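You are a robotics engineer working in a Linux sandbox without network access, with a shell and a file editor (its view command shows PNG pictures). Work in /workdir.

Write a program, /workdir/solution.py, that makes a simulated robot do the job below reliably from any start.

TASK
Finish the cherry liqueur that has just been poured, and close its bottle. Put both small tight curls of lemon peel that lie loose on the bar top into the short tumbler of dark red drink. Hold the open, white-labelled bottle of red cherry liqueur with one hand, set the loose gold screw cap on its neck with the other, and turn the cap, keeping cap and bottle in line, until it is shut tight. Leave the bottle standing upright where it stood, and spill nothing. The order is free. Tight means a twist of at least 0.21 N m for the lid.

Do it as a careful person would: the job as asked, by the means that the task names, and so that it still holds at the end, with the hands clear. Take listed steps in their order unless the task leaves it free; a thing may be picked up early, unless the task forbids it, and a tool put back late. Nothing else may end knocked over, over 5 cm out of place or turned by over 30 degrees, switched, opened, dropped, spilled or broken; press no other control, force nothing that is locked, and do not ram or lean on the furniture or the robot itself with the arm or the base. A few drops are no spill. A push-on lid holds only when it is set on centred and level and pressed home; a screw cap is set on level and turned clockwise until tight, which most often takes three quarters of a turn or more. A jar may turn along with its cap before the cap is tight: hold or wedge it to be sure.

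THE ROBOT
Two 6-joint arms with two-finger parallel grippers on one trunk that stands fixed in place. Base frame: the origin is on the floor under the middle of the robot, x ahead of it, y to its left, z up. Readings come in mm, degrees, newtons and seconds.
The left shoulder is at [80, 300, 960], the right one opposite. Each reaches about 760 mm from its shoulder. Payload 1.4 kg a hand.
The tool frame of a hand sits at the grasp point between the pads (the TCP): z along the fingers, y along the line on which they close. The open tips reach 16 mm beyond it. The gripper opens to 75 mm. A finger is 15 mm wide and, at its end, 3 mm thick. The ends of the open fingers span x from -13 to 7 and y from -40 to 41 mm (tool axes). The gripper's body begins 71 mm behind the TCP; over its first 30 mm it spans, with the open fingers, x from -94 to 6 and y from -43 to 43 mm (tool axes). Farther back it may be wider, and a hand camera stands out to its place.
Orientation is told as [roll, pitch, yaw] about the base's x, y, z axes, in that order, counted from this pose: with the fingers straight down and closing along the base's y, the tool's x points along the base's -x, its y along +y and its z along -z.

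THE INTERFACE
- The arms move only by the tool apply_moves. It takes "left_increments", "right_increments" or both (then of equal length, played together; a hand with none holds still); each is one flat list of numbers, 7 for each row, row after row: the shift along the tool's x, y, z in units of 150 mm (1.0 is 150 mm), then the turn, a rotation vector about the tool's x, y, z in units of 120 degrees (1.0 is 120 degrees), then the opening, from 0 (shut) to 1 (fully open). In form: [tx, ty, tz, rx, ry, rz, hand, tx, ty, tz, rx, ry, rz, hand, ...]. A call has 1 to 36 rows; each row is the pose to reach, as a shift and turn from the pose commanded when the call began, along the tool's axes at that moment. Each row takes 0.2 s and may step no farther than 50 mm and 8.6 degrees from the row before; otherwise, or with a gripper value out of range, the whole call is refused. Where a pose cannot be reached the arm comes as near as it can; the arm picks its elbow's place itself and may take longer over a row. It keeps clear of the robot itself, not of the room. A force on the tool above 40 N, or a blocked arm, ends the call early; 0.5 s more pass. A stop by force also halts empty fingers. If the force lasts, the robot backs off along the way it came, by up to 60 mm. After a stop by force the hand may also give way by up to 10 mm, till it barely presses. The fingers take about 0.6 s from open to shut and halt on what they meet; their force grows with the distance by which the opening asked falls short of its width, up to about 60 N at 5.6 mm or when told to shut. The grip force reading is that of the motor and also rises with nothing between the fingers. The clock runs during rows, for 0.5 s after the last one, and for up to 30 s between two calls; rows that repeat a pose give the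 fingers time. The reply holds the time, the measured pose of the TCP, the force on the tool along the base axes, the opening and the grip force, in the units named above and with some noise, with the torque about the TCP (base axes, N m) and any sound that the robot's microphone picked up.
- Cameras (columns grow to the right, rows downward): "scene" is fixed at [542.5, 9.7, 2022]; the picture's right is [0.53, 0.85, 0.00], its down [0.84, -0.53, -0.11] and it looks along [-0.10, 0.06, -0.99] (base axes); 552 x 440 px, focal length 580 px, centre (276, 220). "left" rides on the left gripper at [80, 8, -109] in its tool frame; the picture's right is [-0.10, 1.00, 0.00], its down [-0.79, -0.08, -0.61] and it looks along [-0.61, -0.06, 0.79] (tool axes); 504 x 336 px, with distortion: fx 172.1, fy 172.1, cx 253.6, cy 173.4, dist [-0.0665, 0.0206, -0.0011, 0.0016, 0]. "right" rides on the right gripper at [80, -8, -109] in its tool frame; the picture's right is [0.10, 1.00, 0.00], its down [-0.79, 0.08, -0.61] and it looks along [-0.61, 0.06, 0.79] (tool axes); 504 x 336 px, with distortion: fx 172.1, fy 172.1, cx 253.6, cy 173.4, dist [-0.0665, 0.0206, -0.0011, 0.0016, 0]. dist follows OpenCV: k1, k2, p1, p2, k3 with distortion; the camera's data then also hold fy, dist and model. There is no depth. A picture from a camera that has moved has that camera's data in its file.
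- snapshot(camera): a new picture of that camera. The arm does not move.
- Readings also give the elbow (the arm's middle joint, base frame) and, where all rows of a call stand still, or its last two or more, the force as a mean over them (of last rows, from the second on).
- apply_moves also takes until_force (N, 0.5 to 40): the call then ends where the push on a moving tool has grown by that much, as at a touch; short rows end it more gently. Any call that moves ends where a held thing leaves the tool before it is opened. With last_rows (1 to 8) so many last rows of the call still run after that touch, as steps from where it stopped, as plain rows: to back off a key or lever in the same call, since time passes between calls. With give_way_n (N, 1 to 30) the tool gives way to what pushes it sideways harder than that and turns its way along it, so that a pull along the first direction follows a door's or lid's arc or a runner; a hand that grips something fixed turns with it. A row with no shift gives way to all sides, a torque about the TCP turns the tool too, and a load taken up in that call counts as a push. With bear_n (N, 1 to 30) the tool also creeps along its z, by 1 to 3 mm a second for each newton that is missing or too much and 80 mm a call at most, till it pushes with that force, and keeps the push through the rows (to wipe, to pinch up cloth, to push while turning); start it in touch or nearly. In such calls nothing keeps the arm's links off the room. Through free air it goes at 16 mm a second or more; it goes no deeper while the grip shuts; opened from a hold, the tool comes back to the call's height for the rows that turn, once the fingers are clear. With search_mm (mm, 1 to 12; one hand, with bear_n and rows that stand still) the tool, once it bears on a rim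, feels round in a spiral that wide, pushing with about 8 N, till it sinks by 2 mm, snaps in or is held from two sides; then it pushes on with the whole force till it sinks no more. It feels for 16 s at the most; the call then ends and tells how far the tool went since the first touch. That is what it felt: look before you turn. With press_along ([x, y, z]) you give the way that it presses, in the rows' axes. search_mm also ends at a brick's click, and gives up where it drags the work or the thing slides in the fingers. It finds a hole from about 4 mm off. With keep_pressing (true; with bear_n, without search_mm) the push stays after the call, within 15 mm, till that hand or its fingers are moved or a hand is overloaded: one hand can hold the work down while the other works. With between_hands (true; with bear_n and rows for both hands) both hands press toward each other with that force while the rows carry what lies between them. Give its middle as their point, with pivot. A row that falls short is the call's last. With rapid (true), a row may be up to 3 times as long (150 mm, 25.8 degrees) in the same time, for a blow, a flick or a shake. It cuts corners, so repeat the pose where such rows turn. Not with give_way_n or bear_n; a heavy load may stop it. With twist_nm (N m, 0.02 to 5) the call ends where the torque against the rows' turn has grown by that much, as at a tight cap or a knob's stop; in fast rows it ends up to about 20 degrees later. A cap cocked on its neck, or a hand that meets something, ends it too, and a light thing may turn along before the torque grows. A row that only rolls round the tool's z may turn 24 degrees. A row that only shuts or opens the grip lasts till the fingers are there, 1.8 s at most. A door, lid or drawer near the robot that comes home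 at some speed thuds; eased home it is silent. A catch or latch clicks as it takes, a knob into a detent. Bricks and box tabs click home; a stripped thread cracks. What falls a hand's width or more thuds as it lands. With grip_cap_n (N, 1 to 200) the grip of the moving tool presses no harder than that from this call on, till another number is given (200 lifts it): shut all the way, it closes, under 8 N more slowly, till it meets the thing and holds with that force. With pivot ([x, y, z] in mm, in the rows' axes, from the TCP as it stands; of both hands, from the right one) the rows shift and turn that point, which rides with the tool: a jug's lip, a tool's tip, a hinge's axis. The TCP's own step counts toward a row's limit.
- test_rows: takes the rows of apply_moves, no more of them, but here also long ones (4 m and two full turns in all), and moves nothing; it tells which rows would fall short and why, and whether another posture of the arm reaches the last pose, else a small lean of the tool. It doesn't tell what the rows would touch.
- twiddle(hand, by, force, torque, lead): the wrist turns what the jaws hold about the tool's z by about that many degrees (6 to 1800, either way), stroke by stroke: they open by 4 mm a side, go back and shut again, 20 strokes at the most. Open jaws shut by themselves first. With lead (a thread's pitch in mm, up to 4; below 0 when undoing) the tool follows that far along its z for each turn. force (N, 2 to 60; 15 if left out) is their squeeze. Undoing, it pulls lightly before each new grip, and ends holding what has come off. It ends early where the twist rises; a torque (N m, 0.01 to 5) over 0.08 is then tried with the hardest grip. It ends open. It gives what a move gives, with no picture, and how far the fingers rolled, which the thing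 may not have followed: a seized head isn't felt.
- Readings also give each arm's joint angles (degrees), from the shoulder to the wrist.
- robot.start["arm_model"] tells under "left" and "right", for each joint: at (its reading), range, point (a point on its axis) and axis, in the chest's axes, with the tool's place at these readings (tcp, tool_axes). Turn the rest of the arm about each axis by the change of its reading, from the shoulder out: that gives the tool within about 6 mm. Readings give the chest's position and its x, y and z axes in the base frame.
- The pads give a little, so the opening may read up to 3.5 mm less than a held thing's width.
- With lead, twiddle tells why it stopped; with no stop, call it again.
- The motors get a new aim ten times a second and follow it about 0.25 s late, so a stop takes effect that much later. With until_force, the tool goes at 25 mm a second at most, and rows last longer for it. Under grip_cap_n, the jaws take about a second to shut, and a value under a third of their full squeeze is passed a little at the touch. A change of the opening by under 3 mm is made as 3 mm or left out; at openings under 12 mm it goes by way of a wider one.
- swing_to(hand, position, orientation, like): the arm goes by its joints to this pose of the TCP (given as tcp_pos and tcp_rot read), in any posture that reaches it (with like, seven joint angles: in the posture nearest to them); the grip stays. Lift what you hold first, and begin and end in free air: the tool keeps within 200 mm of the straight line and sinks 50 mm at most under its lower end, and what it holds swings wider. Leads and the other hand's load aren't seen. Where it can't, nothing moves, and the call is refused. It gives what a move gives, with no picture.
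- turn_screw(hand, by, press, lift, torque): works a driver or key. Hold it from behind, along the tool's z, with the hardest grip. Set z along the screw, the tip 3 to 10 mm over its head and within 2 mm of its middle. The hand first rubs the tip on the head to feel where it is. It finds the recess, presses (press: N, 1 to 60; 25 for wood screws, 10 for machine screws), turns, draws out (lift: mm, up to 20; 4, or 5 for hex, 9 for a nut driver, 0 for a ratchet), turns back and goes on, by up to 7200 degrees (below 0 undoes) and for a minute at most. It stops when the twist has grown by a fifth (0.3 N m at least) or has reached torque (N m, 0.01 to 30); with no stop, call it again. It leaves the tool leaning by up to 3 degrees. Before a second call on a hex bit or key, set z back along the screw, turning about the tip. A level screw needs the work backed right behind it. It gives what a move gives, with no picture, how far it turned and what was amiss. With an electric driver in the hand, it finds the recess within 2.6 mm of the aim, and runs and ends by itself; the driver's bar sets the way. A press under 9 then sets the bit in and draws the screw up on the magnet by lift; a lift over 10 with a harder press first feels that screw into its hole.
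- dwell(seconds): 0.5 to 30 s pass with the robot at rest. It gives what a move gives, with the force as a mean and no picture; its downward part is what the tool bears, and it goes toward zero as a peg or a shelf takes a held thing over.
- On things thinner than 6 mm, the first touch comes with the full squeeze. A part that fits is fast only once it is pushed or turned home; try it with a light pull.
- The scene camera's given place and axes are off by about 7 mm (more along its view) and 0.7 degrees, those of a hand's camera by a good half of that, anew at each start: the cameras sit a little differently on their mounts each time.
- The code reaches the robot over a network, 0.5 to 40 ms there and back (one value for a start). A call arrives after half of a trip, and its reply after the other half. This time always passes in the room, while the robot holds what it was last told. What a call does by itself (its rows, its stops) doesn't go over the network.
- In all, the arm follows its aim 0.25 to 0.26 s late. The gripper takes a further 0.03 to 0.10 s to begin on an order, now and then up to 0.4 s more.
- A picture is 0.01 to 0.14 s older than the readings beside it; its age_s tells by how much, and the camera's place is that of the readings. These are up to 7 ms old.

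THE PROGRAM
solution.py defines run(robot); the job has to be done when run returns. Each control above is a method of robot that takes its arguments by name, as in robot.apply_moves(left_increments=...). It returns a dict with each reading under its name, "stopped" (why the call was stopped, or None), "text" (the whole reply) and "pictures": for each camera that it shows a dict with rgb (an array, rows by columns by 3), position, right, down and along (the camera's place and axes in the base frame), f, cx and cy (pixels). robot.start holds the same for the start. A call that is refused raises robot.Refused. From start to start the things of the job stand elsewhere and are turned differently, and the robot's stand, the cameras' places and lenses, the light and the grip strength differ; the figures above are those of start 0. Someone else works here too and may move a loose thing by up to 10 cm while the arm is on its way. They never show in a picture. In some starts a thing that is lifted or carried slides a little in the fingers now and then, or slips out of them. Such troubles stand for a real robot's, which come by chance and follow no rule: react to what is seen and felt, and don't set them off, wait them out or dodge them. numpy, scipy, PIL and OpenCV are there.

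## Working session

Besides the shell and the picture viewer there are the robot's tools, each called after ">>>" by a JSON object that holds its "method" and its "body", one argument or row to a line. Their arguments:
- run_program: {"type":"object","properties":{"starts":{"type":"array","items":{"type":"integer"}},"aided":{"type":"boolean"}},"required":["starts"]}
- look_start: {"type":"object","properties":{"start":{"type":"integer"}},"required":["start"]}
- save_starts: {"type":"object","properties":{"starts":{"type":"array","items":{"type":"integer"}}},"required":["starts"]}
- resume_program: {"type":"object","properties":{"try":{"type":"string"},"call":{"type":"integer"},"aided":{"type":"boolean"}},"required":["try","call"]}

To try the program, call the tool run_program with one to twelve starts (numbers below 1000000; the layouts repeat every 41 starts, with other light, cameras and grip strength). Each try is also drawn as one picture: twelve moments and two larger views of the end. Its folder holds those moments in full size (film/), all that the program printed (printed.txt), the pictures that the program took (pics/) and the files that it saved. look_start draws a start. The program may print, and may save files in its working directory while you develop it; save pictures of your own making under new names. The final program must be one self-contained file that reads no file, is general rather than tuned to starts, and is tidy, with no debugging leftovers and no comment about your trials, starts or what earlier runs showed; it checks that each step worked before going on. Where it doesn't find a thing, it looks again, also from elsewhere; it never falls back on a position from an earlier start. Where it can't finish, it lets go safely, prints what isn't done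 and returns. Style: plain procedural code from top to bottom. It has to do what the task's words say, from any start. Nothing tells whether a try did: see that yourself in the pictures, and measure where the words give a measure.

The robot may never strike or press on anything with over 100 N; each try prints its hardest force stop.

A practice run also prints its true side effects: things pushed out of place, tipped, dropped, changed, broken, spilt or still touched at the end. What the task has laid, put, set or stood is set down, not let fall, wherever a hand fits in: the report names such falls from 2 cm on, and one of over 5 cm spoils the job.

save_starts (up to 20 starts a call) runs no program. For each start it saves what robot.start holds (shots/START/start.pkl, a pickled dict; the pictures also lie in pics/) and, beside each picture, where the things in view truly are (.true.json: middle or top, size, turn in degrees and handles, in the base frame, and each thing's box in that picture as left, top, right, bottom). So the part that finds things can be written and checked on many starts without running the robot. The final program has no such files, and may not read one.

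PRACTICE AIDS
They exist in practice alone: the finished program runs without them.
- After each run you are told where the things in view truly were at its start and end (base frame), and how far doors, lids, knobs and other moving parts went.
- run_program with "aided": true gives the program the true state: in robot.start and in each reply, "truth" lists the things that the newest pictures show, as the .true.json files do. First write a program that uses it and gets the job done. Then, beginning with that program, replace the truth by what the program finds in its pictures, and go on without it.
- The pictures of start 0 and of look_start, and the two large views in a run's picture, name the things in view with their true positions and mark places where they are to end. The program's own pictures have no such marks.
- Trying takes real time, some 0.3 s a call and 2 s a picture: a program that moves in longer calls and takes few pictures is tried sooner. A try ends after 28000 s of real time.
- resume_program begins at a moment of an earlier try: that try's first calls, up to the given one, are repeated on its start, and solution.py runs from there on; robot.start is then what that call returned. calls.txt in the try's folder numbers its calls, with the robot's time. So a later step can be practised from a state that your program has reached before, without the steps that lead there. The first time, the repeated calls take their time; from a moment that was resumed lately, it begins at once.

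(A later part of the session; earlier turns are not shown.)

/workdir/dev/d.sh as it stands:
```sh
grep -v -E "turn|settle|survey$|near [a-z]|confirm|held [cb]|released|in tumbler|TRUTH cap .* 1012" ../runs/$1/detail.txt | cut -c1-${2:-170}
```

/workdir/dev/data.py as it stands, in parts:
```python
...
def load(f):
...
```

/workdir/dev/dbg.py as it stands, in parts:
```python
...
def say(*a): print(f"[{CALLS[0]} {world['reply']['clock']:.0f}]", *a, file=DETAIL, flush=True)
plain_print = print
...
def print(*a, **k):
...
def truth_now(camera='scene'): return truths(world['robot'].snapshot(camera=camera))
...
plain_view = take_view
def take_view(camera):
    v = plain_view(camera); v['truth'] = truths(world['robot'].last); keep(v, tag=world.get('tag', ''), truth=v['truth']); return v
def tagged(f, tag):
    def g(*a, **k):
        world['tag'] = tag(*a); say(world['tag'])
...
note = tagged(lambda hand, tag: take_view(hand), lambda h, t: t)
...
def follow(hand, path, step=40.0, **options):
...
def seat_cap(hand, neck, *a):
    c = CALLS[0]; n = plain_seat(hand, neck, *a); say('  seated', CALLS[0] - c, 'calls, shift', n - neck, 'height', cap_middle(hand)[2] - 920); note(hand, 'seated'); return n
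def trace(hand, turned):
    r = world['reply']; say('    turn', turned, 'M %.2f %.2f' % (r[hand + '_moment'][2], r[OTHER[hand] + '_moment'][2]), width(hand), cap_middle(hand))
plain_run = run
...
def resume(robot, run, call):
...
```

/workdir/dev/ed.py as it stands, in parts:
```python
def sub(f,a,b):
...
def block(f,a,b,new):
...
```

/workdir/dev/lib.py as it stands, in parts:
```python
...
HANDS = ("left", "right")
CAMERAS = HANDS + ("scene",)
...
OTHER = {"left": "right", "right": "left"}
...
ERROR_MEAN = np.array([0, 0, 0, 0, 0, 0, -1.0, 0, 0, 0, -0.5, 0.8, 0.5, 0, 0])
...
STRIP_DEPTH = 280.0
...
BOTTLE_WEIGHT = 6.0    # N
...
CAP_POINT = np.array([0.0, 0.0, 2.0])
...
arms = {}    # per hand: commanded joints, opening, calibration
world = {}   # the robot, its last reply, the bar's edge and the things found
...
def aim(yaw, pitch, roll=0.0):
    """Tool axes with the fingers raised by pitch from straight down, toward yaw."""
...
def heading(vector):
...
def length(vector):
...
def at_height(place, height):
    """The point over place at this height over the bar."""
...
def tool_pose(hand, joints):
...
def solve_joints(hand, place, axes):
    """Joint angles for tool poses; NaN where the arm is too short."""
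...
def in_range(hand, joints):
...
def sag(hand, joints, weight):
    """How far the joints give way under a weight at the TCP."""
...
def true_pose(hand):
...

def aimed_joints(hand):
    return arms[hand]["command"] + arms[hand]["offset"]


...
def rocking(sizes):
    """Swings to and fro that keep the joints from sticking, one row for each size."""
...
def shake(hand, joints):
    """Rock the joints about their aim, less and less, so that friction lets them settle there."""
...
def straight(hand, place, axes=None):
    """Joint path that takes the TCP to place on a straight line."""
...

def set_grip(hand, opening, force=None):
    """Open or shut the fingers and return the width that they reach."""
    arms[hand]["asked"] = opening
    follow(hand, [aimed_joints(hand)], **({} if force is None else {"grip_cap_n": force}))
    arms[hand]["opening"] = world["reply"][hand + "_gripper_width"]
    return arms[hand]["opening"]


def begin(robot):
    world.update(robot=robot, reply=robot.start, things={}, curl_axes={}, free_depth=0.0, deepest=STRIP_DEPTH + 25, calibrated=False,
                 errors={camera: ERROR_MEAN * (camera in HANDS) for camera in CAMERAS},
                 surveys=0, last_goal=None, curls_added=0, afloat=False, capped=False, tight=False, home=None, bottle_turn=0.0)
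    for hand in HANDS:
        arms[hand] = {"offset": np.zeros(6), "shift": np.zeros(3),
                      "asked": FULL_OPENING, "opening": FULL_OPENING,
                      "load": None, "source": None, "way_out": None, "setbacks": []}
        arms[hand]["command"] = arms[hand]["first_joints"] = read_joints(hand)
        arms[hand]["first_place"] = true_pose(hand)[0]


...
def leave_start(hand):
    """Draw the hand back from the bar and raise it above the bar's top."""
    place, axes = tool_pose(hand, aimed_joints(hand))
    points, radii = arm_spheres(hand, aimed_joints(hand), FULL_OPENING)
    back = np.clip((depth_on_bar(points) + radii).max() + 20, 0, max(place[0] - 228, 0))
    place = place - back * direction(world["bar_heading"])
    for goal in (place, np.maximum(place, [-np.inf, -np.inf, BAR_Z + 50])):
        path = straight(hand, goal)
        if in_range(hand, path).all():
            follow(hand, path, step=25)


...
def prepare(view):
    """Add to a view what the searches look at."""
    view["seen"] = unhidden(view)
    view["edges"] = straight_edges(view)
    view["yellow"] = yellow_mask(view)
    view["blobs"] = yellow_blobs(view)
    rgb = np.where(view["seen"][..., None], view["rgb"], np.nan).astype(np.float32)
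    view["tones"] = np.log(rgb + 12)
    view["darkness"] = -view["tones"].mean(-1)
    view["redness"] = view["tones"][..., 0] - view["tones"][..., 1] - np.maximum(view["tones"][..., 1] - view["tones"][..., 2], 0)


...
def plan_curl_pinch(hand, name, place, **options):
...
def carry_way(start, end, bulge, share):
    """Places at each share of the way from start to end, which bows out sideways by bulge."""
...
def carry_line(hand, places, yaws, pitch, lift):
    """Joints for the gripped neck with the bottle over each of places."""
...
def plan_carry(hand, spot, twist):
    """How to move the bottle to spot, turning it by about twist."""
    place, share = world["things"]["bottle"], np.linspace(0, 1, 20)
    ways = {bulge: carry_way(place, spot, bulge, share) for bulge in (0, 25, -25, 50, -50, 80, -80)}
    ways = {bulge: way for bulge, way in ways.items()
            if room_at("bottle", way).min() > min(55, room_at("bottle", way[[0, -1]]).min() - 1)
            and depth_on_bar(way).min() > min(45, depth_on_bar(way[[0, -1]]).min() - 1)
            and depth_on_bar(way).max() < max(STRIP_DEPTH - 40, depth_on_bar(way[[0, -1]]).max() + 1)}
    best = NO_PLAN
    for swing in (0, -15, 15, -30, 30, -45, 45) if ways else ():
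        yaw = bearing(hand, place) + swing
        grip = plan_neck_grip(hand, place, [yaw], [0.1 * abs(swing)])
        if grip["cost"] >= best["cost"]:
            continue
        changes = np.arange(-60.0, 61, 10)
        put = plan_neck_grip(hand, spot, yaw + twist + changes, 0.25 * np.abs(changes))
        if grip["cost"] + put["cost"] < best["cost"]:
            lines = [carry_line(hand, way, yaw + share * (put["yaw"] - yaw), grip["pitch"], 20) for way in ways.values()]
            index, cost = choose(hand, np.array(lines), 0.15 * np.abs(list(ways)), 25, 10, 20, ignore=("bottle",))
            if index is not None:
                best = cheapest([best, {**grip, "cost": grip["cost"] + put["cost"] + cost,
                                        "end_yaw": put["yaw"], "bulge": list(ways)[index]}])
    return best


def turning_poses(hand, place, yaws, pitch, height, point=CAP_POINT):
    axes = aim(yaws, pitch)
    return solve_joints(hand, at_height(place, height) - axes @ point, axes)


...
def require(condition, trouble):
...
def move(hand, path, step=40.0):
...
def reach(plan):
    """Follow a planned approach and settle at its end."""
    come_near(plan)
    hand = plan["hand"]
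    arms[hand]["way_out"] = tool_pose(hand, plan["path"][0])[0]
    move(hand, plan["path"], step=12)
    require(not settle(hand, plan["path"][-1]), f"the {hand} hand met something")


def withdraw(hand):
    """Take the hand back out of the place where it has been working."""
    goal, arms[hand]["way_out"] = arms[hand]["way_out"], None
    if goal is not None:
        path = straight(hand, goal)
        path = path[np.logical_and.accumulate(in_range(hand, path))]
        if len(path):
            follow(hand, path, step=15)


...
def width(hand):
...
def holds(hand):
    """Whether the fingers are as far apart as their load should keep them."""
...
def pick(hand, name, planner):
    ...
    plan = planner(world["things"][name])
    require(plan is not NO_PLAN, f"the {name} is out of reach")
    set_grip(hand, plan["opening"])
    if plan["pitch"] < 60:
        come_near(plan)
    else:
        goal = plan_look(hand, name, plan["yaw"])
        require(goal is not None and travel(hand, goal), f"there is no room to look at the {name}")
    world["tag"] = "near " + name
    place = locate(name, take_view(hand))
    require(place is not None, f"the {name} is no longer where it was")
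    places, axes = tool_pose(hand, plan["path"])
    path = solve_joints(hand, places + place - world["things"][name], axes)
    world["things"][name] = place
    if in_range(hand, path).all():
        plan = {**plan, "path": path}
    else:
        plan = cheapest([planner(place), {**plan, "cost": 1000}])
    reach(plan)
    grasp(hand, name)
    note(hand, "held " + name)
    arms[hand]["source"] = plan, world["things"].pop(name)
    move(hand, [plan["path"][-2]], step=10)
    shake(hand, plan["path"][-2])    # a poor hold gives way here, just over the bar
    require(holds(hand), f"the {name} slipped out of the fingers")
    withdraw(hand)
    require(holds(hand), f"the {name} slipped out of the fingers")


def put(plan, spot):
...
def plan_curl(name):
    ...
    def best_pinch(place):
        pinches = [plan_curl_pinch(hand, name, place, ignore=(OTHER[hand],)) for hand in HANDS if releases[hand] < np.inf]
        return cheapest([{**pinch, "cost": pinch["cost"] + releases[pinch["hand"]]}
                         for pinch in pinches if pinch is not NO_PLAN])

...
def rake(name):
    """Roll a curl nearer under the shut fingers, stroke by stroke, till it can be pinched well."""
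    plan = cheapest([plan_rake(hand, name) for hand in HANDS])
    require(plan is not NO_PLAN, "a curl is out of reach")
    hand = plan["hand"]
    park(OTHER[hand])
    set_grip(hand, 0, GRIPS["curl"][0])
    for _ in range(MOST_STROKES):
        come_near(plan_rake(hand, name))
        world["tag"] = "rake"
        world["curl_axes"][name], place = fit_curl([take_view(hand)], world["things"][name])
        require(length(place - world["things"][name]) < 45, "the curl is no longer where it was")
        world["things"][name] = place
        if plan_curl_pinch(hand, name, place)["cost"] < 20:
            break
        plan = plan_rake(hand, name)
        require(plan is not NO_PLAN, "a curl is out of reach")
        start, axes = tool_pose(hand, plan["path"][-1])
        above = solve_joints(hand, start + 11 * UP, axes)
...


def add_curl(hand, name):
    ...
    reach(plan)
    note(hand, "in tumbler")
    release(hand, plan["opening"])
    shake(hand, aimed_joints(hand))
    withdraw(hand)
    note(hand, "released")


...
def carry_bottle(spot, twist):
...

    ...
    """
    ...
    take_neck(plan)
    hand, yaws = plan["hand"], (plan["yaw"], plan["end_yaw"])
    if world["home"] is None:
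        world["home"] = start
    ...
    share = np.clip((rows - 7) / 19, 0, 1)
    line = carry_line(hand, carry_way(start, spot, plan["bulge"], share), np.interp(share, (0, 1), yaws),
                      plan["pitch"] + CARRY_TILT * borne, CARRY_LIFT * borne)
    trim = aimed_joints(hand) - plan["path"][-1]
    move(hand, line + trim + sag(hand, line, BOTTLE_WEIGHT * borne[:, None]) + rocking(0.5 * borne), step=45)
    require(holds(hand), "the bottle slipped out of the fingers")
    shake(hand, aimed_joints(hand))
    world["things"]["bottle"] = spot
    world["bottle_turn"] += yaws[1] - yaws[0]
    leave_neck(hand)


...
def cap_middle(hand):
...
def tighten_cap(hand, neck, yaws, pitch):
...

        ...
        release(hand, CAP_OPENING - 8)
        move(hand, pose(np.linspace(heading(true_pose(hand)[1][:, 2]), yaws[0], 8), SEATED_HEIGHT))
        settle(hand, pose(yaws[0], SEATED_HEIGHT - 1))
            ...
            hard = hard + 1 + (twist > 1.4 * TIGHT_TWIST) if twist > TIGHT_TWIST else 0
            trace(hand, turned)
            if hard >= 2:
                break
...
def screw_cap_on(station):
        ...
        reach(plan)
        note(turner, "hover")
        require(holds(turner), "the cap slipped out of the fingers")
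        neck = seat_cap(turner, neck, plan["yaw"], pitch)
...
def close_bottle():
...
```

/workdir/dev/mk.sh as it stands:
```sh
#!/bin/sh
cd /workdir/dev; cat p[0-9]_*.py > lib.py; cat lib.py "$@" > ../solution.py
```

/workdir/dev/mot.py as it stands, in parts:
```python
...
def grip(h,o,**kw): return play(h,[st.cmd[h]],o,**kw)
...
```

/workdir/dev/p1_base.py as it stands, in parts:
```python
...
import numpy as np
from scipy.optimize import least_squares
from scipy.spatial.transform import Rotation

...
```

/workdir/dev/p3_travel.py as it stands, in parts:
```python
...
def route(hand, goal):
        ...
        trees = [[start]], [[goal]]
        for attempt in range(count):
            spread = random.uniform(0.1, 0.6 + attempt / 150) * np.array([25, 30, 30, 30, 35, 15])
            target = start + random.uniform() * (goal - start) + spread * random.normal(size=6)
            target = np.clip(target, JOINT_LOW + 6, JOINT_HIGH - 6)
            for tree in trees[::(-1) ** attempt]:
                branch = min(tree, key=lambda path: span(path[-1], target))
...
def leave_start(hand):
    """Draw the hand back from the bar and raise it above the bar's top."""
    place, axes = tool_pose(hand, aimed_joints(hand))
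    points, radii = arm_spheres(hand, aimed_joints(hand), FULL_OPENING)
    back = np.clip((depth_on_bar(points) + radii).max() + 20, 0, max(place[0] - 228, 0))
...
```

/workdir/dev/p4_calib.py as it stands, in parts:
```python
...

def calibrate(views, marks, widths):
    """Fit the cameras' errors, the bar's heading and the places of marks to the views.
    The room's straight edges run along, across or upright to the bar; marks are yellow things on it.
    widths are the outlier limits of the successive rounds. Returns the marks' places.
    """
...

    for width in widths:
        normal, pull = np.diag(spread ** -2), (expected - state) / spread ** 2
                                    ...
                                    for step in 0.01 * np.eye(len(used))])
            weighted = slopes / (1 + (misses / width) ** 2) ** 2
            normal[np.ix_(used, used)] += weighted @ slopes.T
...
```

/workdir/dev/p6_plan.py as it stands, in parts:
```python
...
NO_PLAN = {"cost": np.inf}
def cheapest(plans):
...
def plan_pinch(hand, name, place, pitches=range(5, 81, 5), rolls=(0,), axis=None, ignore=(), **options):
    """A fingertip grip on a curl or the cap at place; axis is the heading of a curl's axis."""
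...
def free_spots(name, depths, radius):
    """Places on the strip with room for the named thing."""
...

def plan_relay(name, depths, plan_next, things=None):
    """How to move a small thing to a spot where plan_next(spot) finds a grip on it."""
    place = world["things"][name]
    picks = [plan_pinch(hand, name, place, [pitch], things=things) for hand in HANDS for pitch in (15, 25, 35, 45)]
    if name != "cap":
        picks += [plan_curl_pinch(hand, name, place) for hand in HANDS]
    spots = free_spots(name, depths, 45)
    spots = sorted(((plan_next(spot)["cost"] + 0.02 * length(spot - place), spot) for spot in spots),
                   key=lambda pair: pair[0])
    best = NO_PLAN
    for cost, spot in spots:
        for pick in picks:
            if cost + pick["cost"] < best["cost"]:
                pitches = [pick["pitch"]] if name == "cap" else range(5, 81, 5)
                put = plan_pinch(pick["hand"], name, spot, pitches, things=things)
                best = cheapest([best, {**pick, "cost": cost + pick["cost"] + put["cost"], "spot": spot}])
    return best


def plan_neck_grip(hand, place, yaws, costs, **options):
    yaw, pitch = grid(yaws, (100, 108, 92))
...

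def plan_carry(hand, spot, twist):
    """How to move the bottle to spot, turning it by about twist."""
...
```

```bash
cd /workdir/runs; python3 - <<'E'
import glob,re
for f in sorted(glob.glob('0[3-9]*_start*/detail.txt')):
    L=[l for l in open(f)]
    for i,l in enumerate(L):
        if 'grasp bottle' in l:
            nxt=[x for x in L[i+1:i+8] if 'TRUTH' not in x][:2]
            if any('survey' in x or 'STOP' in x for x in nxt):
                s=[x for x in L[:i] if 'settle' in x]
                s=s[-1][s[-1].index('q ['):].split(']')[0] if s else ''
                after=[x for x in L[i:] if 'found' in x][:1]
                print(f.split('/')[0], l.strip()[-58:], s, 'STOP' if any('STOP' in x for x in nxt) else '', re.findall(r"'bottle': \[[^]]*\]",after[0]) if after else '')
E
```

```text
030_start16 rasp bottle right w 26.6 F 59.8 tcp [ 662.2 -122.2 1108.8]   ["'bottle': [5.0, -5.0]"]
030_start22 grasp bottle left w 27.0 F 60.2 tcp [ 702.9   23.  1105.5]   ["'bottle': [-0.0, -0.0]"]
030_start23 grasp bottle left w 26.1 F 52.0 tcp [ 727.    78.4 1110.3]   ["'bottle': [0.0, 0.0]"]
031_start56 rasp bottle right w 30.7 F 51.8 tcp [ 609.6  241.  1101.4]   ["'bottle': [3.0, -2.0]"]
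031_start56 rasp bottle right w 30.1 F 52.1 tcp [ 609.2  239.9 1101.9]   ["'bottle': [1.0, 0.0]"]
031_start57 rasp bottle right w 26.8 F 59.4 tcp [ 660.9 -121.7 1108.8]   ["'bottle': [2.0, -4.0]"]
031_start57 rasp bottle right w 25.8 F 60.0 tcp [ 531.5  -94.3 1109.3]   ["'bottle': [0.0, -4.0]"]
031_start63 grasp bottle left w 26.1 F 60.0 tcp [ 700.7   24.6 1110.3]   ["'bottle': [-2.0, 0.0]"]
031_start63 grasp bottle left w 26.1 F 60.4 tcp [ 557.9  110.1 1107.9]   ["'bottle': [-6.0, 4.0]"]
031_start64 grasp bottle left w 26.2 F 51.5 tcp [ 727.    75.9 1107.2]   ["'bottle': [-2.0, 0.0]"]
031_start64 grasp bottle left w 26.4 F 51.7 tcp [ 570.7   74.8 1108.7]   ["'bottle': [-5.0, -3.0]"]
033_start57 rasp bottle right w 26.8 F 59.9 tcp [ 661.4 -121.  1107.1] q [ 22.  28.  94. -43. 110.  -4.  ["'bottle': [2.0, -4.0]"]
033_start57 rasp bottle right w 25.8 F 60.0 tcp [ 529.1  -96.3 1110.7] q [ 31.   5. 125. -51. 112.  -4.  ["'bottle': [2.0, -1.0]"]
037_start106 grasp bottle left w 26.0 F 56.4 tcp [ 674.2  230.1 1109.8] q [  7.  25.  99. -44.  90.   0.  ["'bottle': [560.0, 154.0, 920.0]"]
037_start106 grasp bottle left w 26.5 F 55.9 tcp [ 555.8  154.1 1108.4] q [ 16.   5. 125. -50.  90.  -0.  ["'bottle': [671.0, 225.0, 920.0]"]
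037_start108 grasp bottle left w 26.6 F 50.1 tcp [ 716.7   44.1 1109.3] q [ 21.  46.  65. -31.  90.  -0.  ["'bottle': [558.0, 109.0, 920.0]"]
037_start108 grasp bottle left w 26.6 F 50.4 tcp [ 554.9  110.9 1108.3] q [ 21.   9. 121. -50.  90.   0.  ["'bottle': [717.0, 43.0, 920.0]"]
037_start110 grasp bottle left w 26.6 F 58.0 tcp [ 751.3  113.  1109.5] q [ 15.  52.  55. -27.  90.  -0.  ["'bottle': [529.0, 153.0, 920.0]"]
037_start110 grasp bottle left w 26.6 F 58.3 tcp [ 524.5  155.2 1107.9] q [ 17.   1. 130. -51.  90.   0.  ["'bottle': [750.0, 115.0, 920.0]"]
037_start114 grasp bottle left w 26.3 F 59.7 tcp [ 713.7   76.7 1110.6] q [ 19.  45.  68. -33.  90.  -0.  ["'bottle': [530.0, 69.0, 920.0]"]
037_start114 grasp bottle left w 25.7 F 59.8 tcp [ 527.5   70.3 1109.9] q [ 26.   8. 122. -50.  90.   0.  ["'bottle': [710.0, 73.0, 920.0]"]
043_start115 grasp bottle left w 26.6 F 54.3 tcp [ 680.9  -20.8 1108.8] q [ 22.  48.  63. -31.  70.   4.  ["'bottle': [526.0, 68.0, 920.0]"]
043_start115 grasp bottle left w 26.4 F 53.5 tcp [ 522.9   70.2 1108.4] q [ 19.   9. 122. -51.  68.   4.  ["'bottle': [678.0, -22.0, 920.0]"]
043_start116 rasp bottle right w 26.6 F 60.2 tcp [ 645.9 -128.  1110.3] q [ 22.  28.  96. -44. 110.  -4.  ["'bottle': [536.0, -133.0, 920.0]"]
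043_start116 rasp bottle right w 26.2 F 60.4 tcp [ 533.9 -134.7 1110. ] q [ 27.   6. 124. -51. 112.  -4.  ["'bottle': [643.0, -128.0, 920.0]"]
043_start118 grasp bottle left w 26.2 F 51.1 tcp [ 742.1  165.7 1108.4] q [ 11.  42.  72. -34.  90.  -0.  ["'bottle': [560.0, 149.0, 920.0]"]
043_start118 grasp bottle left w 26.4 F 51.0 tcp [ 556.5  153.1 1107.3] q [ 17.   5. 126. -50.  90.  -0.  ["'bottle': [739.0, 163.0, 920.0]"]
043_start124 grasp bottle left w 26.0 F 54.7 tcp [ 667.1  123.2 1108.7] q [ 17.  28.  95. -43.  90.   0.  ["'bottle': [595.0, 112.0, 920.0]"]
043_start124 grasp bottle left w 25.7 F 55.0 tcp [ 590.   113.2 1110.7] q [ 20.  13. 115. -48.  90.   0.  ["'bottle': [662.0, 118.0, 920.0]"]
043_start126 grasp bottle left w 26.3 F 57.7 tcp [ 746.2   95.8 1111.5] q [ 16.  54.  52. -26.  90.   0.  ["'bottle': [576.0, 112.0, 920.0]"]
043_start126 grasp bottle left w 26.3 F 57.9 tcp [ 570.8  112.7 1109.8] q [ 20.  14. 115. -49.  90.   0.  ["'bottle': [737.0, 96.0, 920.0]"]
044_start128 rasp bottle right w 26.8 F 49.9 tcp [ 664.5    6.1 1108.5] q [ 36.  47.  64. -34. 129.  -8. STOP ["'bottle': [628.0, 15.0, 920.0]"]
044_start128 grasp bottle left w 26.3 F 50.2 tcp [ 624.2   16.7 1112.1] q [ 26.  31.  90. -41.  90.   0.  ["'bottle': [539.0, 33.0, 920.0]"]
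044_start128 grasp bottle left w 26.3 F 49.8 tcp [ 533.3   30.5 1109.3] q [ 41.  21. 107. -51. 131.  -9.  ["'bottle': [666.0, 9.0, 920.0]"]
044_start133 grasp bottle left w 26.4 F 56.9 tcp [ 767.3  159.7 1107.3] q [ 11.  50.  57. -28.  90.   0. STOP ["'bottle': [741.0, 161.0, 920.0]"]
044_start133 grasp bottle left w 26.5 F 57.2 tcp [ 736.8  160.  1109.5] q [ 16.  44.  68. -33. 110.  -4.  ["'bottle': [576.0, 158.0, 920.0]"]
044_start133 grasp bottle left w 26.5 F 57.6 tcp [ 570.2  160.1 1110. ] q [  8.  10. 120. -50.  68.   4.  ["'bottle': [767.0, 156.0, 920.0]"]
044_start134 grasp bottle left w 26.4 F 60.2 tcp [ 736.4  234.3 1108.7] q [  5.  38.  78. -36.  90.   0.  ["'bottle': [560.0, 157.0, 920.0]"]
044_start134 grasp bottle left w 26.4 F 59.8 tcp [ 557.5  157.8 1107.9] q [ 16.   4. 126. -49.  90.   0.  ["'bottle': [736.0, 230.0, 920.0]"]
```

```bash
cd /workdir/dev; cat > e20.py <<'E'

# carry experiment: cut the carry short and look at the true bottle
def run(robot):
    resume(robot, RUN, CALL)
    world['things'].update({k: np.array(v, float) for k, v in THINGS.items()})
    plain_move = move
    def cut(hand, path, step=40.0):
        if step != 45: return plain_move(hand, path, step)
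        plain_print('before', truth_now().get('bottle'), 'tcp', true_pose(hand)[0], 'w', width(hand))
        r = follow(hand, path[:ROWS], step)
        plain_print('stop', r, 'after', truth_now().get('bottle'), 'tcp', true_pose(hand)[0], 'aim', tool_pose(hand, path[ROWS-1])[0], 'w', width(hand), 'F', world['reply'][hand+'_force'])
        take_view(hand)
        raise SystemExit
    globals()['move'] = cut
    try: close_bottle()
    except SystemExit: pass
E
cat > c20.py <<'E'
RUN='044_start128'; CALL=115; ROWS=12
THINGS={'bottle': [669.0, 7.0, 920.0], 'tumbler': [492.0, -92.0, 920.0], 'cap': [502.0, 250.0, 920.0]}
E
sh mk.sh dbg.py e20.py c20.py
```

```text
(no output)
```

>>> {"method": "resume_program", "body": {
  "try": "044_start128",
  "call": 115,
  "aided": true
}}

```text
start 128: the program crashed; ended at 176 s after 1 calls; force stops 0; side effects: none; picture: runs/045_start128/film.png
truly, at the start (base frame, mm): lemon twist middle [493.0, -255.0, 928.0], turned -5.0 degrees; tumbler middle [493.0, -92.0, 966.0], turned -132.0 degrees; lemon twist middle [546.0, 1.0, 928.0], turned -39.0 degrees; liqueur bottle middle [668.0, 7.0, 1046.0], turned 86.0 degrees; lid middle [500.0, 250.0, 931.0], turned 90.0 degrees; middle bar drawer middle [553.0, -200.0, 771.0], slid to 0.0 (shut 0.0, open 320.0); left bar drawer middle [553.0, 490.0, 771.0], slid to 0.0 (shut 0.0, open 320.0); lemon juice bottle middle [720.0, -406.0, 1014.0], turned 100.0 degrees; lemon juice bottle stopper middle [721.0, -370.0, 1029.0], turned to -157.3 degrees (shut 0.0, open 180.0)
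truly, at the end (base frame, mm): lemon twist middle [507.0, -107.0, 940.0], turned 32.0 degrees; tumbler middle [493.0, -92.0, 966.0], turned -132.0 degrees; lemon twist middle [497.0, -75.0, 940.0], turned 16.0 degrees; liqueur bottle middle [668.0, 7.0, 1046.0], turned 86.0 degrees; lid middle [500.0, 250.0, 931.0], turned 90.0 degrees; left bar drawer middle [553.0, 490.0, 771.0], slid to 0.0 (shut 0.0, open 320.0)
truly, parts that move: middle bar drawer slides from 0 (shut) to 320 (open) mm: 0 at the start, 0 to 0 on the way, 0 at the end; left bar drawer slides from 0 (shut) to 320 (open) mm: 0 at the start, 0 to 0 on the way, 0 at the end; lemon juice bottle stopper turns from 0 (shut) to 180 (open) degrees: -157.3 at the start, -157.3 to -157.3 on the way, -157.3 at the end; lemon juice bottle lever turns from 0 (shut) to 135 (open) degrees: 24.3 at the start, 24.3 to 24.3 on the way, 24.3 at the end; lemon juice bottle bail turns from 0 (shut) to 170 (open) degrees: 168.1 at the start, 168.1 to 168.1 on the way, 168.1 at the end; honey syrup bottle lever turns from 0 (shut) to 135 (open) degrees: 25 at the start, 25 to 25 on the way, 25 at the end; honey syrup bottle bail turns from 0 (shut) to 170 (open) degrees: 160.2 at the start, 160.2 to 160.2 on the way, 160.2 at the end; honey syrup bottle stopper turns from 0 (shut) to 180 (open) degrees: -63.8 at the start, -63.8 to -63.8 on the way, -63.8 at the end
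Traceback (most recent call last):
  File "solution.py", line 1796, in run
    try: close_bottle()
         ~~~~~~~~~~~~^^
  File "solution.py", line 1628, in close_bottle
    require(station is not NO_PLAN, "no way was found to cap the bottle")
    ~~~~~~~^^^^^^^^^^^^^^^^^^^^^^^^^^^^^^^^^^^^^^^^^^^^^^^^^^^^^^^^^^^^^^
  File "solution.py", line 1177, in require
    raise RuntimeError(trouble)
RuntimeError: no way was found to cap the bottle
```

```bash
cd /workdir/dev; sed -i "s/    plain_move = move/    world['free_depth'] = world['deepest']; plain_move = move/" e20.py; sh mk.sh dbg.py e20.py c20.py
```

```text
(no output)
```

>>> {"method": "resume_program", "body": {
  "try": "044_start128",
  "call": 115,
  "aided": true
}}

```text
start 128: the program ran to its end; ended at 205 s after 17 calls; force stops 0; side effects: liqueur bottle is still touched; picture: runs/046_start128/film.png
truly, at the start (base frame, mm): lemon twist middle [493.0, -255.0, 928.0], turned -5.0 degrees; tumbler middle [493.0, -92.0, 966.0], turned -132.0 degrees; lemon twist middle [546.0, 1.0, 928.0], turned -39.0 degrees; liqueur bottle middle [668.0, 7.0, 1046.0], turned 86.0 degrees; lid middle [500.0, 250.0, 931.0], turned 90.0 degrees; middle bar drawer middle [553.0, -200.0, 771.0], slid to 0.0 (shut 0.0, open 320.0); left bar drawer middle [553.0, 490.0, 771.0], slid to 0.0 (shut 0.0, open 320.0); lemon juice bottle middle [720.0, -406.0, 1014.0], turned 100.0 degrees; lemon juice bottle stopper middle [721.0, -370.0, 1029.0], turned to -157.3 degrees (shut 0.0, open 180.0)
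truly, at the end (base frame, mm): lemon twist middle [507.0, -107.0, 940.0], turned 32.0 degrees; tumbler middle [493.0, -92.0, 966.0], turned -132.0 degrees; liqueur bottle middle [649.0, 12.0, 1048.0], turned 86.0 degrees; gin bottle cap middle [780.0, -245.0, 1218.0], turned 60.0 degrees; lid middle [500.0, 250.0, 931.0], turned 90.0 degrees; gin bottle middle [780.0, -245.0, 1072.0], turned 60.0 degrees; lemon middle [888.0, 145.0, 951.0]; lemon middle [865.0, 194.0, 953.0]; lemon dish middle [880.0, 170.0, 939.0], turned 90.0 degrees; honey syrup bottle lever middle [759.0, -353.0, 1072.0], turned to 25.0 degrees (shut 0.0, open 135.0); lemon reamer middle [755.0, 325.0, 951.0], turned -90.0 degrees; honey syrup bottle middle [752.0, -342.0, 1014.0], turned 77.0 degrees; honey syrup bottle bail middle [766.0, -363.0, 1050.0], turned to 160.2 degrees (shut 0.0, open 170.0); lemon juice bottle stopper middle [721.0, -370.0, 1029.0], turned to -157.3 degrees (shut 0.0, open 180.0); lemon juice bottle bail middle [721.0, -383.0, 1047.0], turned to 168.1 degrees (shut 0.0, open 170.0); coupe glass middle [1015.0, 5.0, 979.0], turned 90.0 degrees
truly, parts that move: middle bar drawer slides from 0 (shut) to 320 (open) mm: 0 at the start, 0 to 0 on the way, 0 at the end; left bar drawer slides from 0 (shut) to 320 (open) mm: 0 at the start, 0 to 0 on the way, 0 at the end; lemon juice bottle stopper turns from 0 (shut) to 180 (open) degrees: -157.3 at the start, -157.3 to -157.3 on the way, -157.3 at the end; honey syrup bottle lever turns from 0 (shut) to 135 (open) degrees: 25 at the start, 25 to 25 on the way, 25 at the end; honey syrup bottle bail turns from 0 (shut) to 170 (open) degrees: 160.2 at the start, 160.2 to 160.2 on the way, 160.2 at the end; lemon juice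 bottle bail turns from 0 (shut) to 170 (open) degrees: 168.1 at the start, 168.1 to 168.1 on the way, 168.1 at the end
before [array([ 668.,    8., 1047.,   86.,    0.])] tcp [ 665.1    7.7 1107.9] w 26.8
stop None after [array([ 649.,   12., 1048.,   86.,    4.])] tcp [ 631.6    8.3 1154.1] aim [ 621.2    6.2 1192.7] w 25.7 F [12.3, 9.0, 0.0]
```

```bash
cd /workdir/dev; sh d.sh 044_start134 | sed -n 7,14p; grep -n "survey" ../runs/044_start134/detail.txt | head
```

```text
[77 115]   evidence tumbler ['0.00', '0.00', '0.74']
[117 171]   found {'bottle': [741.0, 234.0, 920.0], 'tumbler': [746.0, -102.0, 920.0], 'cap': [600.0, 301.0, 920.0]} capped False
[123 179]   evidence bottle ['0.00', '0.96', '0.96']
[127 188]   grasp bottle left w 26.4 F 60.2 tcp [ 736.4  234.3 1108.7]
[162 242]   found {'bottle': [560.0, 157.0, 920.0], 'tumbler': [745.0, -101.0, 920.0], 'cap': [599.0, 301.0, 920.0]} capped False
[166 249]   locate cap left err [595.3 299.9 920. ] old [599.2 300.9 920. ]
[171 261]   grasp cap left w 30.8 F 29.6 tcp [592.  300.  939.3]
[186 285]   evidence bottle ['0.00', '0.00', '0.47']
1:[8 11] survey
21:[90 139] survey
27:[135 208] survey
86:[287 494] survey
92:[333 568] survey
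```

```bash
cd /workdir/dev; cat > e20.py <<'E'

# carry experiment: the carry in several calls, with a look at the true bottle between them
def run(robot):
    resume(robot, RUN, CALL)
    world['things'].update({k: np.array(v, float) for k, v in THINGS.items()})
    world['free_depth'] = world['deepest']; plain_move = move
    def cut(hand, path, step=40.0):
        if step != 45: return plain_move(hand, path, step)
        plain_print('before', truth_now().get('bottle'), 'tcp', true_pose(hand)[0], 'w', width(hand))
        for a, b in zip(CUTS, CUTS[1:]):
            r = follow(hand, path[a:b], step); text = world['reply']['text'][:160]
            plain_print(b, 'stop', r, 'after', truth_now().get('bottle'), 'tcp', true_pose(hand)[0], 'aim', tool_pose(hand, path[b-1])[0], 'w', width(hand), 'F', world['reply'][hand+'_force'], repr(text))
            if r: break
        raise SystemExit
    globals()['move'] = cut
    try: close_bottle()
    except SystemExit: pass
E
cat > c20.py <<'E'
RUN='044_start134'; CALL=117; CUTS=[0,7,12,17,22,27,34]
THINGS={'bottle': [741.0, 234.0, 920.0], 'tumbler': [746.0, -102.0, 920.0], 'cap': [600.0, 301.0, 920.0]}
E
sh mk.sh dbg.py e20.py c20.py
```

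```text
(no output)
```

>>> {"method": "resume_program", "body": {
  "try": "044_start134",
  "call": 117,
  "aided": true
}}

```text
start 134: the program ran to its end; ended at 191 s after 14 calls; force stops 0; side effects: liqueur bottle is still touched; picture: runs/047_start134/film.png
truly, at the start (base frame, mm): lemon twist middle [642.0, -239.0, 928.0], turned 3.0 degrees; tumbler middle [747.0, -104.0, 966.0], turned 75.0 degrees; lemon twist middle [583.0, 139.0, 928.0], turned -112.0 degrees; liqueur bottle middle [742.0, 233.0, 1046.0], turned 33.0 degrees; lid middle [600.0, 300.0, 931.0], turned 90.0 degrees; middle bar drawer middle [653.0, -150.0, 771.0], slid to 0.0 (shut 0.0, open 320.0); left bar drawer middle [653.0, 540.0, 771.0], slid to 0.0 (shut 0.0, open 320.0); lemon juice bottle middle [820.0, -356.0, 1014.0], turned 100.0 degrees; lemon juice bottle stopper middle [821.0, -320.0, 1029.0], turned to -157.3 degrees (shut 0.0, open 180.0)
truly, at the end (base frame, mm): tumbler middle [747.0, -104.0, 966.0], turned 75.0 degrees; liqueur bottle middle [742.0, 232.0, 1047.0], turned 33.0 degrees; lid middle [600.0, 300.0, 931.0], turned 90.0 degrees; lemon reamer middle [855.0, 375.0, 951.0], turned -90.0 degrees; empty swing-top bottle lever middle [864.0, 545.0, 1068.0], turned to -0.0 degrees (shut 0.0, open 135.0); empty swing-top bottle stopper middle [871.0, 545.0, 1113.0], turned to 0.0 degrees (shut 0.0, open 180.0); empty swing-top bottle bail middle [871.0, 545.0, 1093.0], turned to -0.0 degrees (shut 0.0, open 170.0); empty swing-top bottle middle [871.0, 545.0, 1014.0], turned -90.0 degrees; cocktail glass middle [1044.0, -44.0, 979.0], turned 90.0 degrees; coupe glass middle [1115.0, 55.0, 979.0], turned 90.0 degrees
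truly, parts that move: middle bar drawer slides from 0 (shut) to 320 (open) mm: 0 at the start, 0 to 0 on the way, 0 at the end; left bar drawer slides from 0 (shut) to 320 (open) mm: 0 at the start, 0 to 0 on the way, 0 at the end; lemon juice bottle stopper turns from 0 (shut) to 180 (open) degrees: -157.3 at the start, -157.3 to -157.3 on the way, -157.3 at the end; lemon juice bottle lever turns from 0 (shut) to 135 (open) degrees: 24.3 at the start, 24.3 to 24.3 on the way, 24.3 at the end; lemon juice bottle bail turns from 0 (shut) to 170 (open) degrees: 168.1 at the start, 168.1 to 168.1 on the way, 168.1 at the end; honey syrup bottle lever turns from 0 (shut) to 135 (open) degrees: 25 at the start, 25 to 25 on the way, 25 at the end; honey syrup bottle stopper turns from 0 (shut) to 180 (open) degrees: -63.8 at the start, -63.8 to -63.8 on the way, -63.8 at the end; empty swing-top bottle lever turns from 0 (shut) to 135 (open) degrees: -0 at the start, -0 to -0 on the way, -0 at the end
before [array([ 742.,  232., 1047.,   33.,    0.])] tcp [ 737.1  234.9 1108.3] w 26.4
7 stop stopped in row 7 (left hand): the arm was blocked; the commanded pose is now the measured one after [array([ 742.,  232., 1047.,   33.,    1.])] tcp [ 737.5  233.3 1108.6] aim [ 725.2  233.3 1200.7] w 26.4 F [-0.5, 0.0, -0.1] 'clock: 190.7\nleft_tcp_pos: [729.6, 233.3, 1125.6]\nleft_tcp_rot: [-179.2, -77.4, 172.8]\nleft_force: [-0.5, 0.0, -0.1]\nleft_moment: [0.09, 0.23, -0.01]\nleft_gripp'
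```

```bash
cd /workdir; ls shots | tr '\n' ' '; ls shots/24 shots/24/pics; python3 - <<'E'
import glob,re,json,ast,numpy as np,os
N={'liqueur bottle':'bottle','tumbler':'tumbler','lid':'cap','lemon twist':'curl'}
def truth(l):
    T=[]
    for s in os.listdir('shots'):
        if int(s)%41==l:
            for f in glob.glob(f'shots/{s}/pics/*.true.json'):
                d=json.load(open(f)); d=d if isinstance(d,list) else d.get('things',d)
                T+=[(N[x['name']],np.array(x['centre'])) for x in d if x['name'] in N]
    return T
for f in sorted(glob.glob('runs/0[34][347]_start*/detail.txt')):
    if f[5:8] not in('037','043','044'): continue
    s=int(re.search(r'start(\d+)',f)[1]); T=truth(s%41)
    out=[]
    for l in open(f):
        m=re.search(r"found (\{.*\})",l)
        if m:
            for n,p in ast.literal_eval(m[1]).items():
                d=min([np.linalg.norm((t-p)[:2]) for k,t in T if k==n.split()[0]] or [999])
                if d>12: out.append(f"{l.split()[0]}]{n}:{d:.0f}")
    print(s,out)
E
```

```text
0 1 10 107 11 12 13 14 148 15 16 17 18 19 2 20 21 22 23 24 25 26 27 28 29 3 30 31 32 33 34 35 36 37 38 39 4 40 41 42 5 55 6 62 63 66 7 72 8 9 shots/24:
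pics
start.pkl

shots/24/pics:
000_left.json
000_left.png
000_left.true.json
000_right.json
000_right.png
000_right.true.json
000_scene.json
000_scene.png
000_scene.true.json
106 ['[167]bottle:140', '[315]bottle:140']
108 ['[166]bottle:175', '[317]bottle:174']
109 []
110 ['[172]bottle:230', '[322]bottle:230']
111 []
112 []
113 []
114 ['[166]bottle:186', '[315]bottle:186']
115 ['[164]bottle:181', '[316]bottle:182']
116 ['[167]bottle:112', '[311]bottle:111']
117 []
118 ['[169]bottle:184', '[320]bottle:183']
119 []
120 ['[228]cap:68']
121 ['[108]curl 1:23']
122 []
123 []
124 ['[178]bottle:74', '[340]bottle:75']
125 []
126 ['[172]bottle:172', '[324]bottle:173']
127 ['[80]curl 1:54']
128 ['[159]bottle:41', '[206]bottle:132', '[358]bottle:133']
129 []
130 []
131 []
132 []
133 ['[165]bottle:29', '[210]bottle:194', '[358]bottle:197']
134 ['[162]bottle:197', '[314]bottle:196']
135 []
136 []
137 []
138 []
```

```bash
cd /workdir/dev; cat ed.py; python3 - <<'E'
from ed import *
sub('p8_act.py','''    world["tag"] = "near " + name
''','')
sub('p8_act.py','''    note(hand, "held " + name)
''','')
sub('p8_act.py','''    move(hand, [plan["path"][-2]], step=10)
    shake(hand, plan["path"][-2])    # a poor hold gives way here, just over the bar
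    require(holds(hand), f"the {name} slipped out of the fingers")
''','')
sub('p8_act.py','''        world["tag"] = "rake"
''','')
sub('p8_act.py','''    note(hand, "in tumbler")
''','')
sub('p8_act.py','''    note(hand, "released")
''','')
sub('p9_cap.py','''        note(turner, "hover")
''','')
sub('p9_cap.py','''            trace(hand, turned)
''','')
sub('p8_act.py','''    move(hand, line + trim + sag(hand, line, BOTTLE_WEIGHT * borne[:, None]) + rocking(0.5 * borne), step=45)
    require(holds(hand), "the bottle slipped out of the fingers")
    shake(hand, aimed_joints(hand))
    world["things"]["bottle"] = spot
    world["bottle_turn"] += yaws[1] - yaws[0]
''','''    first_yaw = true_yaw(hand)
    stopped = follow(hand, line + trim + sag(hand, line, BOTTLE_WEIGHT * borne[:, None]) + rocking(0.5 * borne), 45)
    world["bottle_turn"] += true_yaw(hand) - first_yaw
    require(holds(hand) and not stopped, "the bottle slipped in the fingers")
    shake(hand, aimed_joints(hand))
    world["things"]["bottle"] = spot
''')
sub('p8_act.py','''    hand, yaws = plan["hand"], (plan["yaw"], plan["end_yaw"])
''','''    hand = plan["hand"]
''')
sub('p8_act.py','''    line = carry_line(hand, carry_way(start, spot, plan["bulge"], share), np.interp(share, (0, 1), yaws),
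''','''    yaws = plan["yaw"] + share * (plan["end_yaw"] - plan["yaw"])
    line = carry_line(hand, carry_way(start, spot, plan["bulge"], share), yaws,
''')
sub('p9_cap.py','np.linspace(heading(true_pose(hand)[1][:, 2]), yaws[0], 8)','np.linspace(true_yaw(hand), yaws[0], 8)')
sub('p1_base.py','''def aimed_joints(hand):''','''def true_yaw(hand):
    return heading(true_pose(hand)[1][:, 2])


def aimed_joints(hand):''')
E
sh mk.sh; awk 'length>120{print FILENAME": "FNR": "length}' p[0-9]_*.py; python3 -m pyflakes lib.py; grep -n '"carry"\|straight(\|MOST_\|axes=None' lib.py
```

```text
def sub(f,a,b):
    s=open(f).read(); assert s.count(a)>=1,(f,a); open(f,'w').write(s.replace(a,b))
def block(f,a,b,new):
    s=open(f).read();i=s.index(a);j=s.index(b,i) if b else len(s);open(f,'w').write(s[:i]+new+s[j:])
p1_base.py: 384: 133
p1_base.py: 386: 127
p5_find.py: 243: 130
p6_plan.py: 152: 121
p8_act.py: 143: 122
82:MOST_TRIES = 6
83:MOST_ROUNDS = 20
84:MOST_STROKES = 10
366:def straight(hand, place, axes=None):
579:        path = straight(hand, goal)
1173:            best = cheapest([best, {**station, "cost": cost, "carry": carry}])
1316:        path = straight(hand, goal)
1444:    for _ in range(MOST_STROKES):
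1677:    for _ in range(MOST_ROUNDS):
1679:            steps = [step for step in undone() if tried.count(step) < MOST_TRIES]
python3.13: No module named pyflakes
```

```bash
cd /workdir/dev; python3 - <<'E'
from ed import *
block('p1_base.py','def straight(hand, place, axes=None):','def set_grip','''def straight(hand, place):
    """Joint path that takes the TCP to place on a straight line, as far as the arm reaches."""
    origin, axes = tool_pose(hand, aimed_joints(hand))
    path = solve_joints(hand, np.linspace(origin, place, 2 + int(length(place - origin) / 25))[1:], axes)
    return path[np.logical_and.accumulate(in_range(hand, path))]


''')
block('p1_base.py','def begin(robot):','    for hand in HANDS:\n        arms[hand] = {','''def begin(robot):
    world.update(robot=robot, reply=robot.start, things={}, curl_axes={}, last_goal=None,
                 errors={camera: ERROR_MEAN * (camera in HANDS) for camera in CAMERAS},
                 calibrated=False, surveys=0, free_depth=0.0, deepest=STRIP_DEPTH + 25,
                 curls_added=0, afloat=False, capped=False, tight=False, home=None, bottle_turn=0.0)
''')
sub('p8_act.py','''        path = straight(hand, goal)
        path = path[np.logical_and.accumulate(in_range(hand, path))]
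        if len(path):
''','''        path = straight(hand, goal)
        if len(path):
''')
sub('p3_travel.py','''        if in_range(hand, path).all():
            follow(hand, path, step=25)''','''        if len(path):
            follow(hand, path, step=25)''')
sub('p5_find.py','''    view["redness"] = view["tones"][..., 0] - view["tones"][..., 1] - np.maximum(view["tones"][..., 1] - view["tones"][..., 2], 0)''',
'''    red, green, blue = np.moveaxis(view["tones"], -1, 0)
    view["redness"] = red - green - np.maximum(green - blue, 0)''')
sub('p6_plan.py','''            lines = [carry_line(hand, way, yaw + share * (put["yaw"] - yaw), grip["pitch"], 20) for way in ways.values()]
''','''            yaws = yaw + share * (put["yaw"] - yaw)
            lines = [carry_line(hand, way, yaws, grip["pitch"], 20) for way in ways.values()]
''')
sub('p6_plan.py','''{**station, "cost": cost, "carry": carry}''','''{**station, "cost": cost}''')
sub('p6_plan.py','''def turning_poses(hand, place, yaws, pitch, height, point=CAP_POINT):
    axes = aim(yaws, pitch)
    return solve_joints(hand, at_height(place, height) - axes @ point, axes)''','''def turning_poses(hand, place, yaws, pitch, height):
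    """Joints that hold the cap's middle at this height over place."""
    axes = aim(yaws, pitch)
    return solve_joints(hand, at_height(place, height) - axes @ CAP_POINT, axes)''')
sub('p8_act.py','''        pinches = [plan_curl_pinch(hand, name, place, ignore=(OTHER[hand],)) for hand in HANDS if releases[hand] < np.inf]
''','''        pinches = [plan_curl_pinch(hand, name, place, ignore=(OTHER[hand],))
                   for hand in HANDS if releases[hand] < np.inf]
''')
E
sh mk.sh; cat > lint.py <<'E'
import ast,re,sys
src=open('/workdir/dev/lib.py').read(); t=ast.parse(src)
names=[n.id for n in ast.walk(t) if isinstance(n,ast.Name) and isinstance(n.ctx,ast.Load)]
for n in t.body:
    if isinstance(n,ast.FunctionDef):
        if n.name not in names: print('unused function',n.name)
        loads={x.id for x in ast.walk(n) if isinstance(x,ast.Name) and isinstance(x.ctx,ast.Load)}
        stores={x.id for x in ast.walk(n) if isinstance(x,ast.Name) and isinstance(x.ctx,ast.Store)}|{a.arg for x in ast.walk(n) if isinstance(x,ast.arguments) for a in x.args}
        u=stores-loads-{'_'}
        if u: print(n.name,'unused',u)
        tops={m.name for m in t.body if isinstance(m,ast.FunctionDef)}
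        if stores&tops: print(n.name,'shadows',stores&tops)
    if isinstance(n,ast.Assign):
        for x in n.targets:
            if isinstance(x,ast.Name) and x.id not in names: print('unused const',x.id)
import builtins
defined={x.id for x in ast.walk(t) if isinstance(x,ast.Name) and isinstance(x.ctx,ast.Store)}|{a.arg for x in ast.walk(t) if isinstance(x,ast.arguments) for a in x.args+[y for y in (x.vararg,x.kwarg) if y]}|{x.name for x in ast.walk(t) if isinstance(x,(ast.FunctionDef,ast.ExceptHandler))}|{(a.asname or a.name) for x in ast.walk(t) if isinstance(x,(ast.Import,ast.ImportFrom)) for a in x.names}
print('undefined',set(names)-defined-set(dir(builtins)))
for x in ast.walk(t):
    if isinstance(x,(ast.Import,ast.ImportFrom)):
        for a in x.names:
            if (a.asname or a.name) not in names: print('unused import',a.name)
print('long',[i+1 for i,l in enumerate(src.split('\n')) if len(l)>120], 'lines',src.count('\n'))
E
python3 lint.py
```

```text
route shadows {'attempt'}
leave_start unused {'axes'}
calibrate shadows {'width'}
plan_relay shadows {'put', 'pick'}
plan_carry shadows {'put'}
unused function run
undefined set()
unused import least_squares
long [] lines 1687
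```

```bash
cd /workdir/dev; python3 - <<'E'
from ed import *
import re
sub('p1_base.py','from scipy.optimize import least_squares\n','')
sub('p3_travel.py','for attempt in range(count):','for draw in range(count):')
sub('p3_travel.py','0.6 + attempt / 150','0.6 + draw / 150')
sub('p3_travel.py','(-1) ** attempt','(-1) ** draw')
sub('p3_travel.py','''    place, axes = tool_pose(hand, aimed_joints(hand))
    points, radii''','''    place = tool_pose(hand, aimed_joints(hand))[0]
    points, radii''')
sub('p4_calib.py','def calibrate(views, marks, widths):','def calibrate(views, marks, limits):')
sub('p4_calib.py','widths are the outlier limits of the successive rounds.','limits are the outlier limits of the successive rounds.')
sub('p4_calib.py','for width in widths:','for limit in limits:')
sub('p4_calib.py','(misses / width)','(misses / limit)')
block('p6_plan.py','def plan_relay','def plan_neck_grip','''def plan_relay(name, depths, plan_next, things=None):
    """How to move a small thing to a spot where plan_next(spot) finds a grip on it."""
    place = world["things"][name]
    grips = [plan_pinch(hand, name, place, [pitch], things=things) for hand in HANDS for pitch in (15, 25, 35, 45)]
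    if name != "cap":
        grips += [plan_curl_pinch(hand, name, place) for hand in HANDS]
    spots = free_spots(name, depths, 45)
    spots = sorted(((plan_next(spot)["cost"] + 0.02 * length(spot - place), spot) for spot in spots),
                   key=lambda pair: pair[0])
    best = NO_PLAN
    for cost, spot in spots:
        for grip in grips:
            if cost + grip["cost"] < best["cost"]:
                pitches = [grip["pitch"]] if name == "cap" else range(5, 81, 5)
                end = plan_pinch(grip["hand"], name, spot, pitches, things=things)
                best = cheapest([best, {**grip, "cost": cost + grip["cost"] + end["cost"], "spot": spot}])
    return best


''')
s=open('p6_plan.py').read(); i=s.index('def plan_carry'); j=s.index('def turning_poses')
s=s[:i]+re.sub(r'\bput\b','end',s[i:j])+s[j:]; open('p6_plan.py','w').write(s)
sub('dbg.py','''    c = CALLS[0]; n = plain_seat''','''    note(hand, 'hover'); c = CALLS[0]; n = plain_seat''')
sub('dbg.py','''def trace(hand, turned):
    r = world['reply']; say('    turn', turned, 'M %.2f %.2f' % (r[hand + '_moment'][2], r[OTHER[hand] + '_moment'][2]), width(hand), cap_middle(hand))''',
'''plain_twist = twist_between
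def twist_between(hand):
    r = world['reply']; say('    turn', 'yaw %.0f' % true_yaw(hand), 'M %.2f %.2f' % (r[hand + '_moment'][2], r[OTHER[hand] + '_moment'][2]), width(hand), cap_middle(hand)); return plain_twist(hand)''')
sub('dbg.py','''def take_view(camera):
    v = plain_view(camera);''','''def take_view(camera):
    import sys
    if sys._getframe(1).f_code.co_name in ('pick', 'rake'): world['tag'] = 'near'
    v = plain_view(camera);''')
E
sh mk.sh; python3 lint.py; cat m.sh; grep -n "note\|trace\|least_squares" mock.py | head
```

```text
unused function run
undefined set()
long [] lines 1686
python t34.py "$@" 2>&1 | cut -c1-220 | awk '{ if ($0 !~ /turn -?[0-9]+ Done.$/ || $11>0 || $9>15) print; else n++ } END {print n, "plain"}'
54:    lib.find_bar=lambda v:(r.head,r.edge);lib.learn_cameras=lambda v:None;lib.note=lib.trace=lambda *a:None;lib.find_things=refresh
```

```bash
cd /workdir/dev; sh m.sh 0 5 10 16 2>&1 | tail -5; sh mk.sh dbg.py
```

```text
4 plain
```

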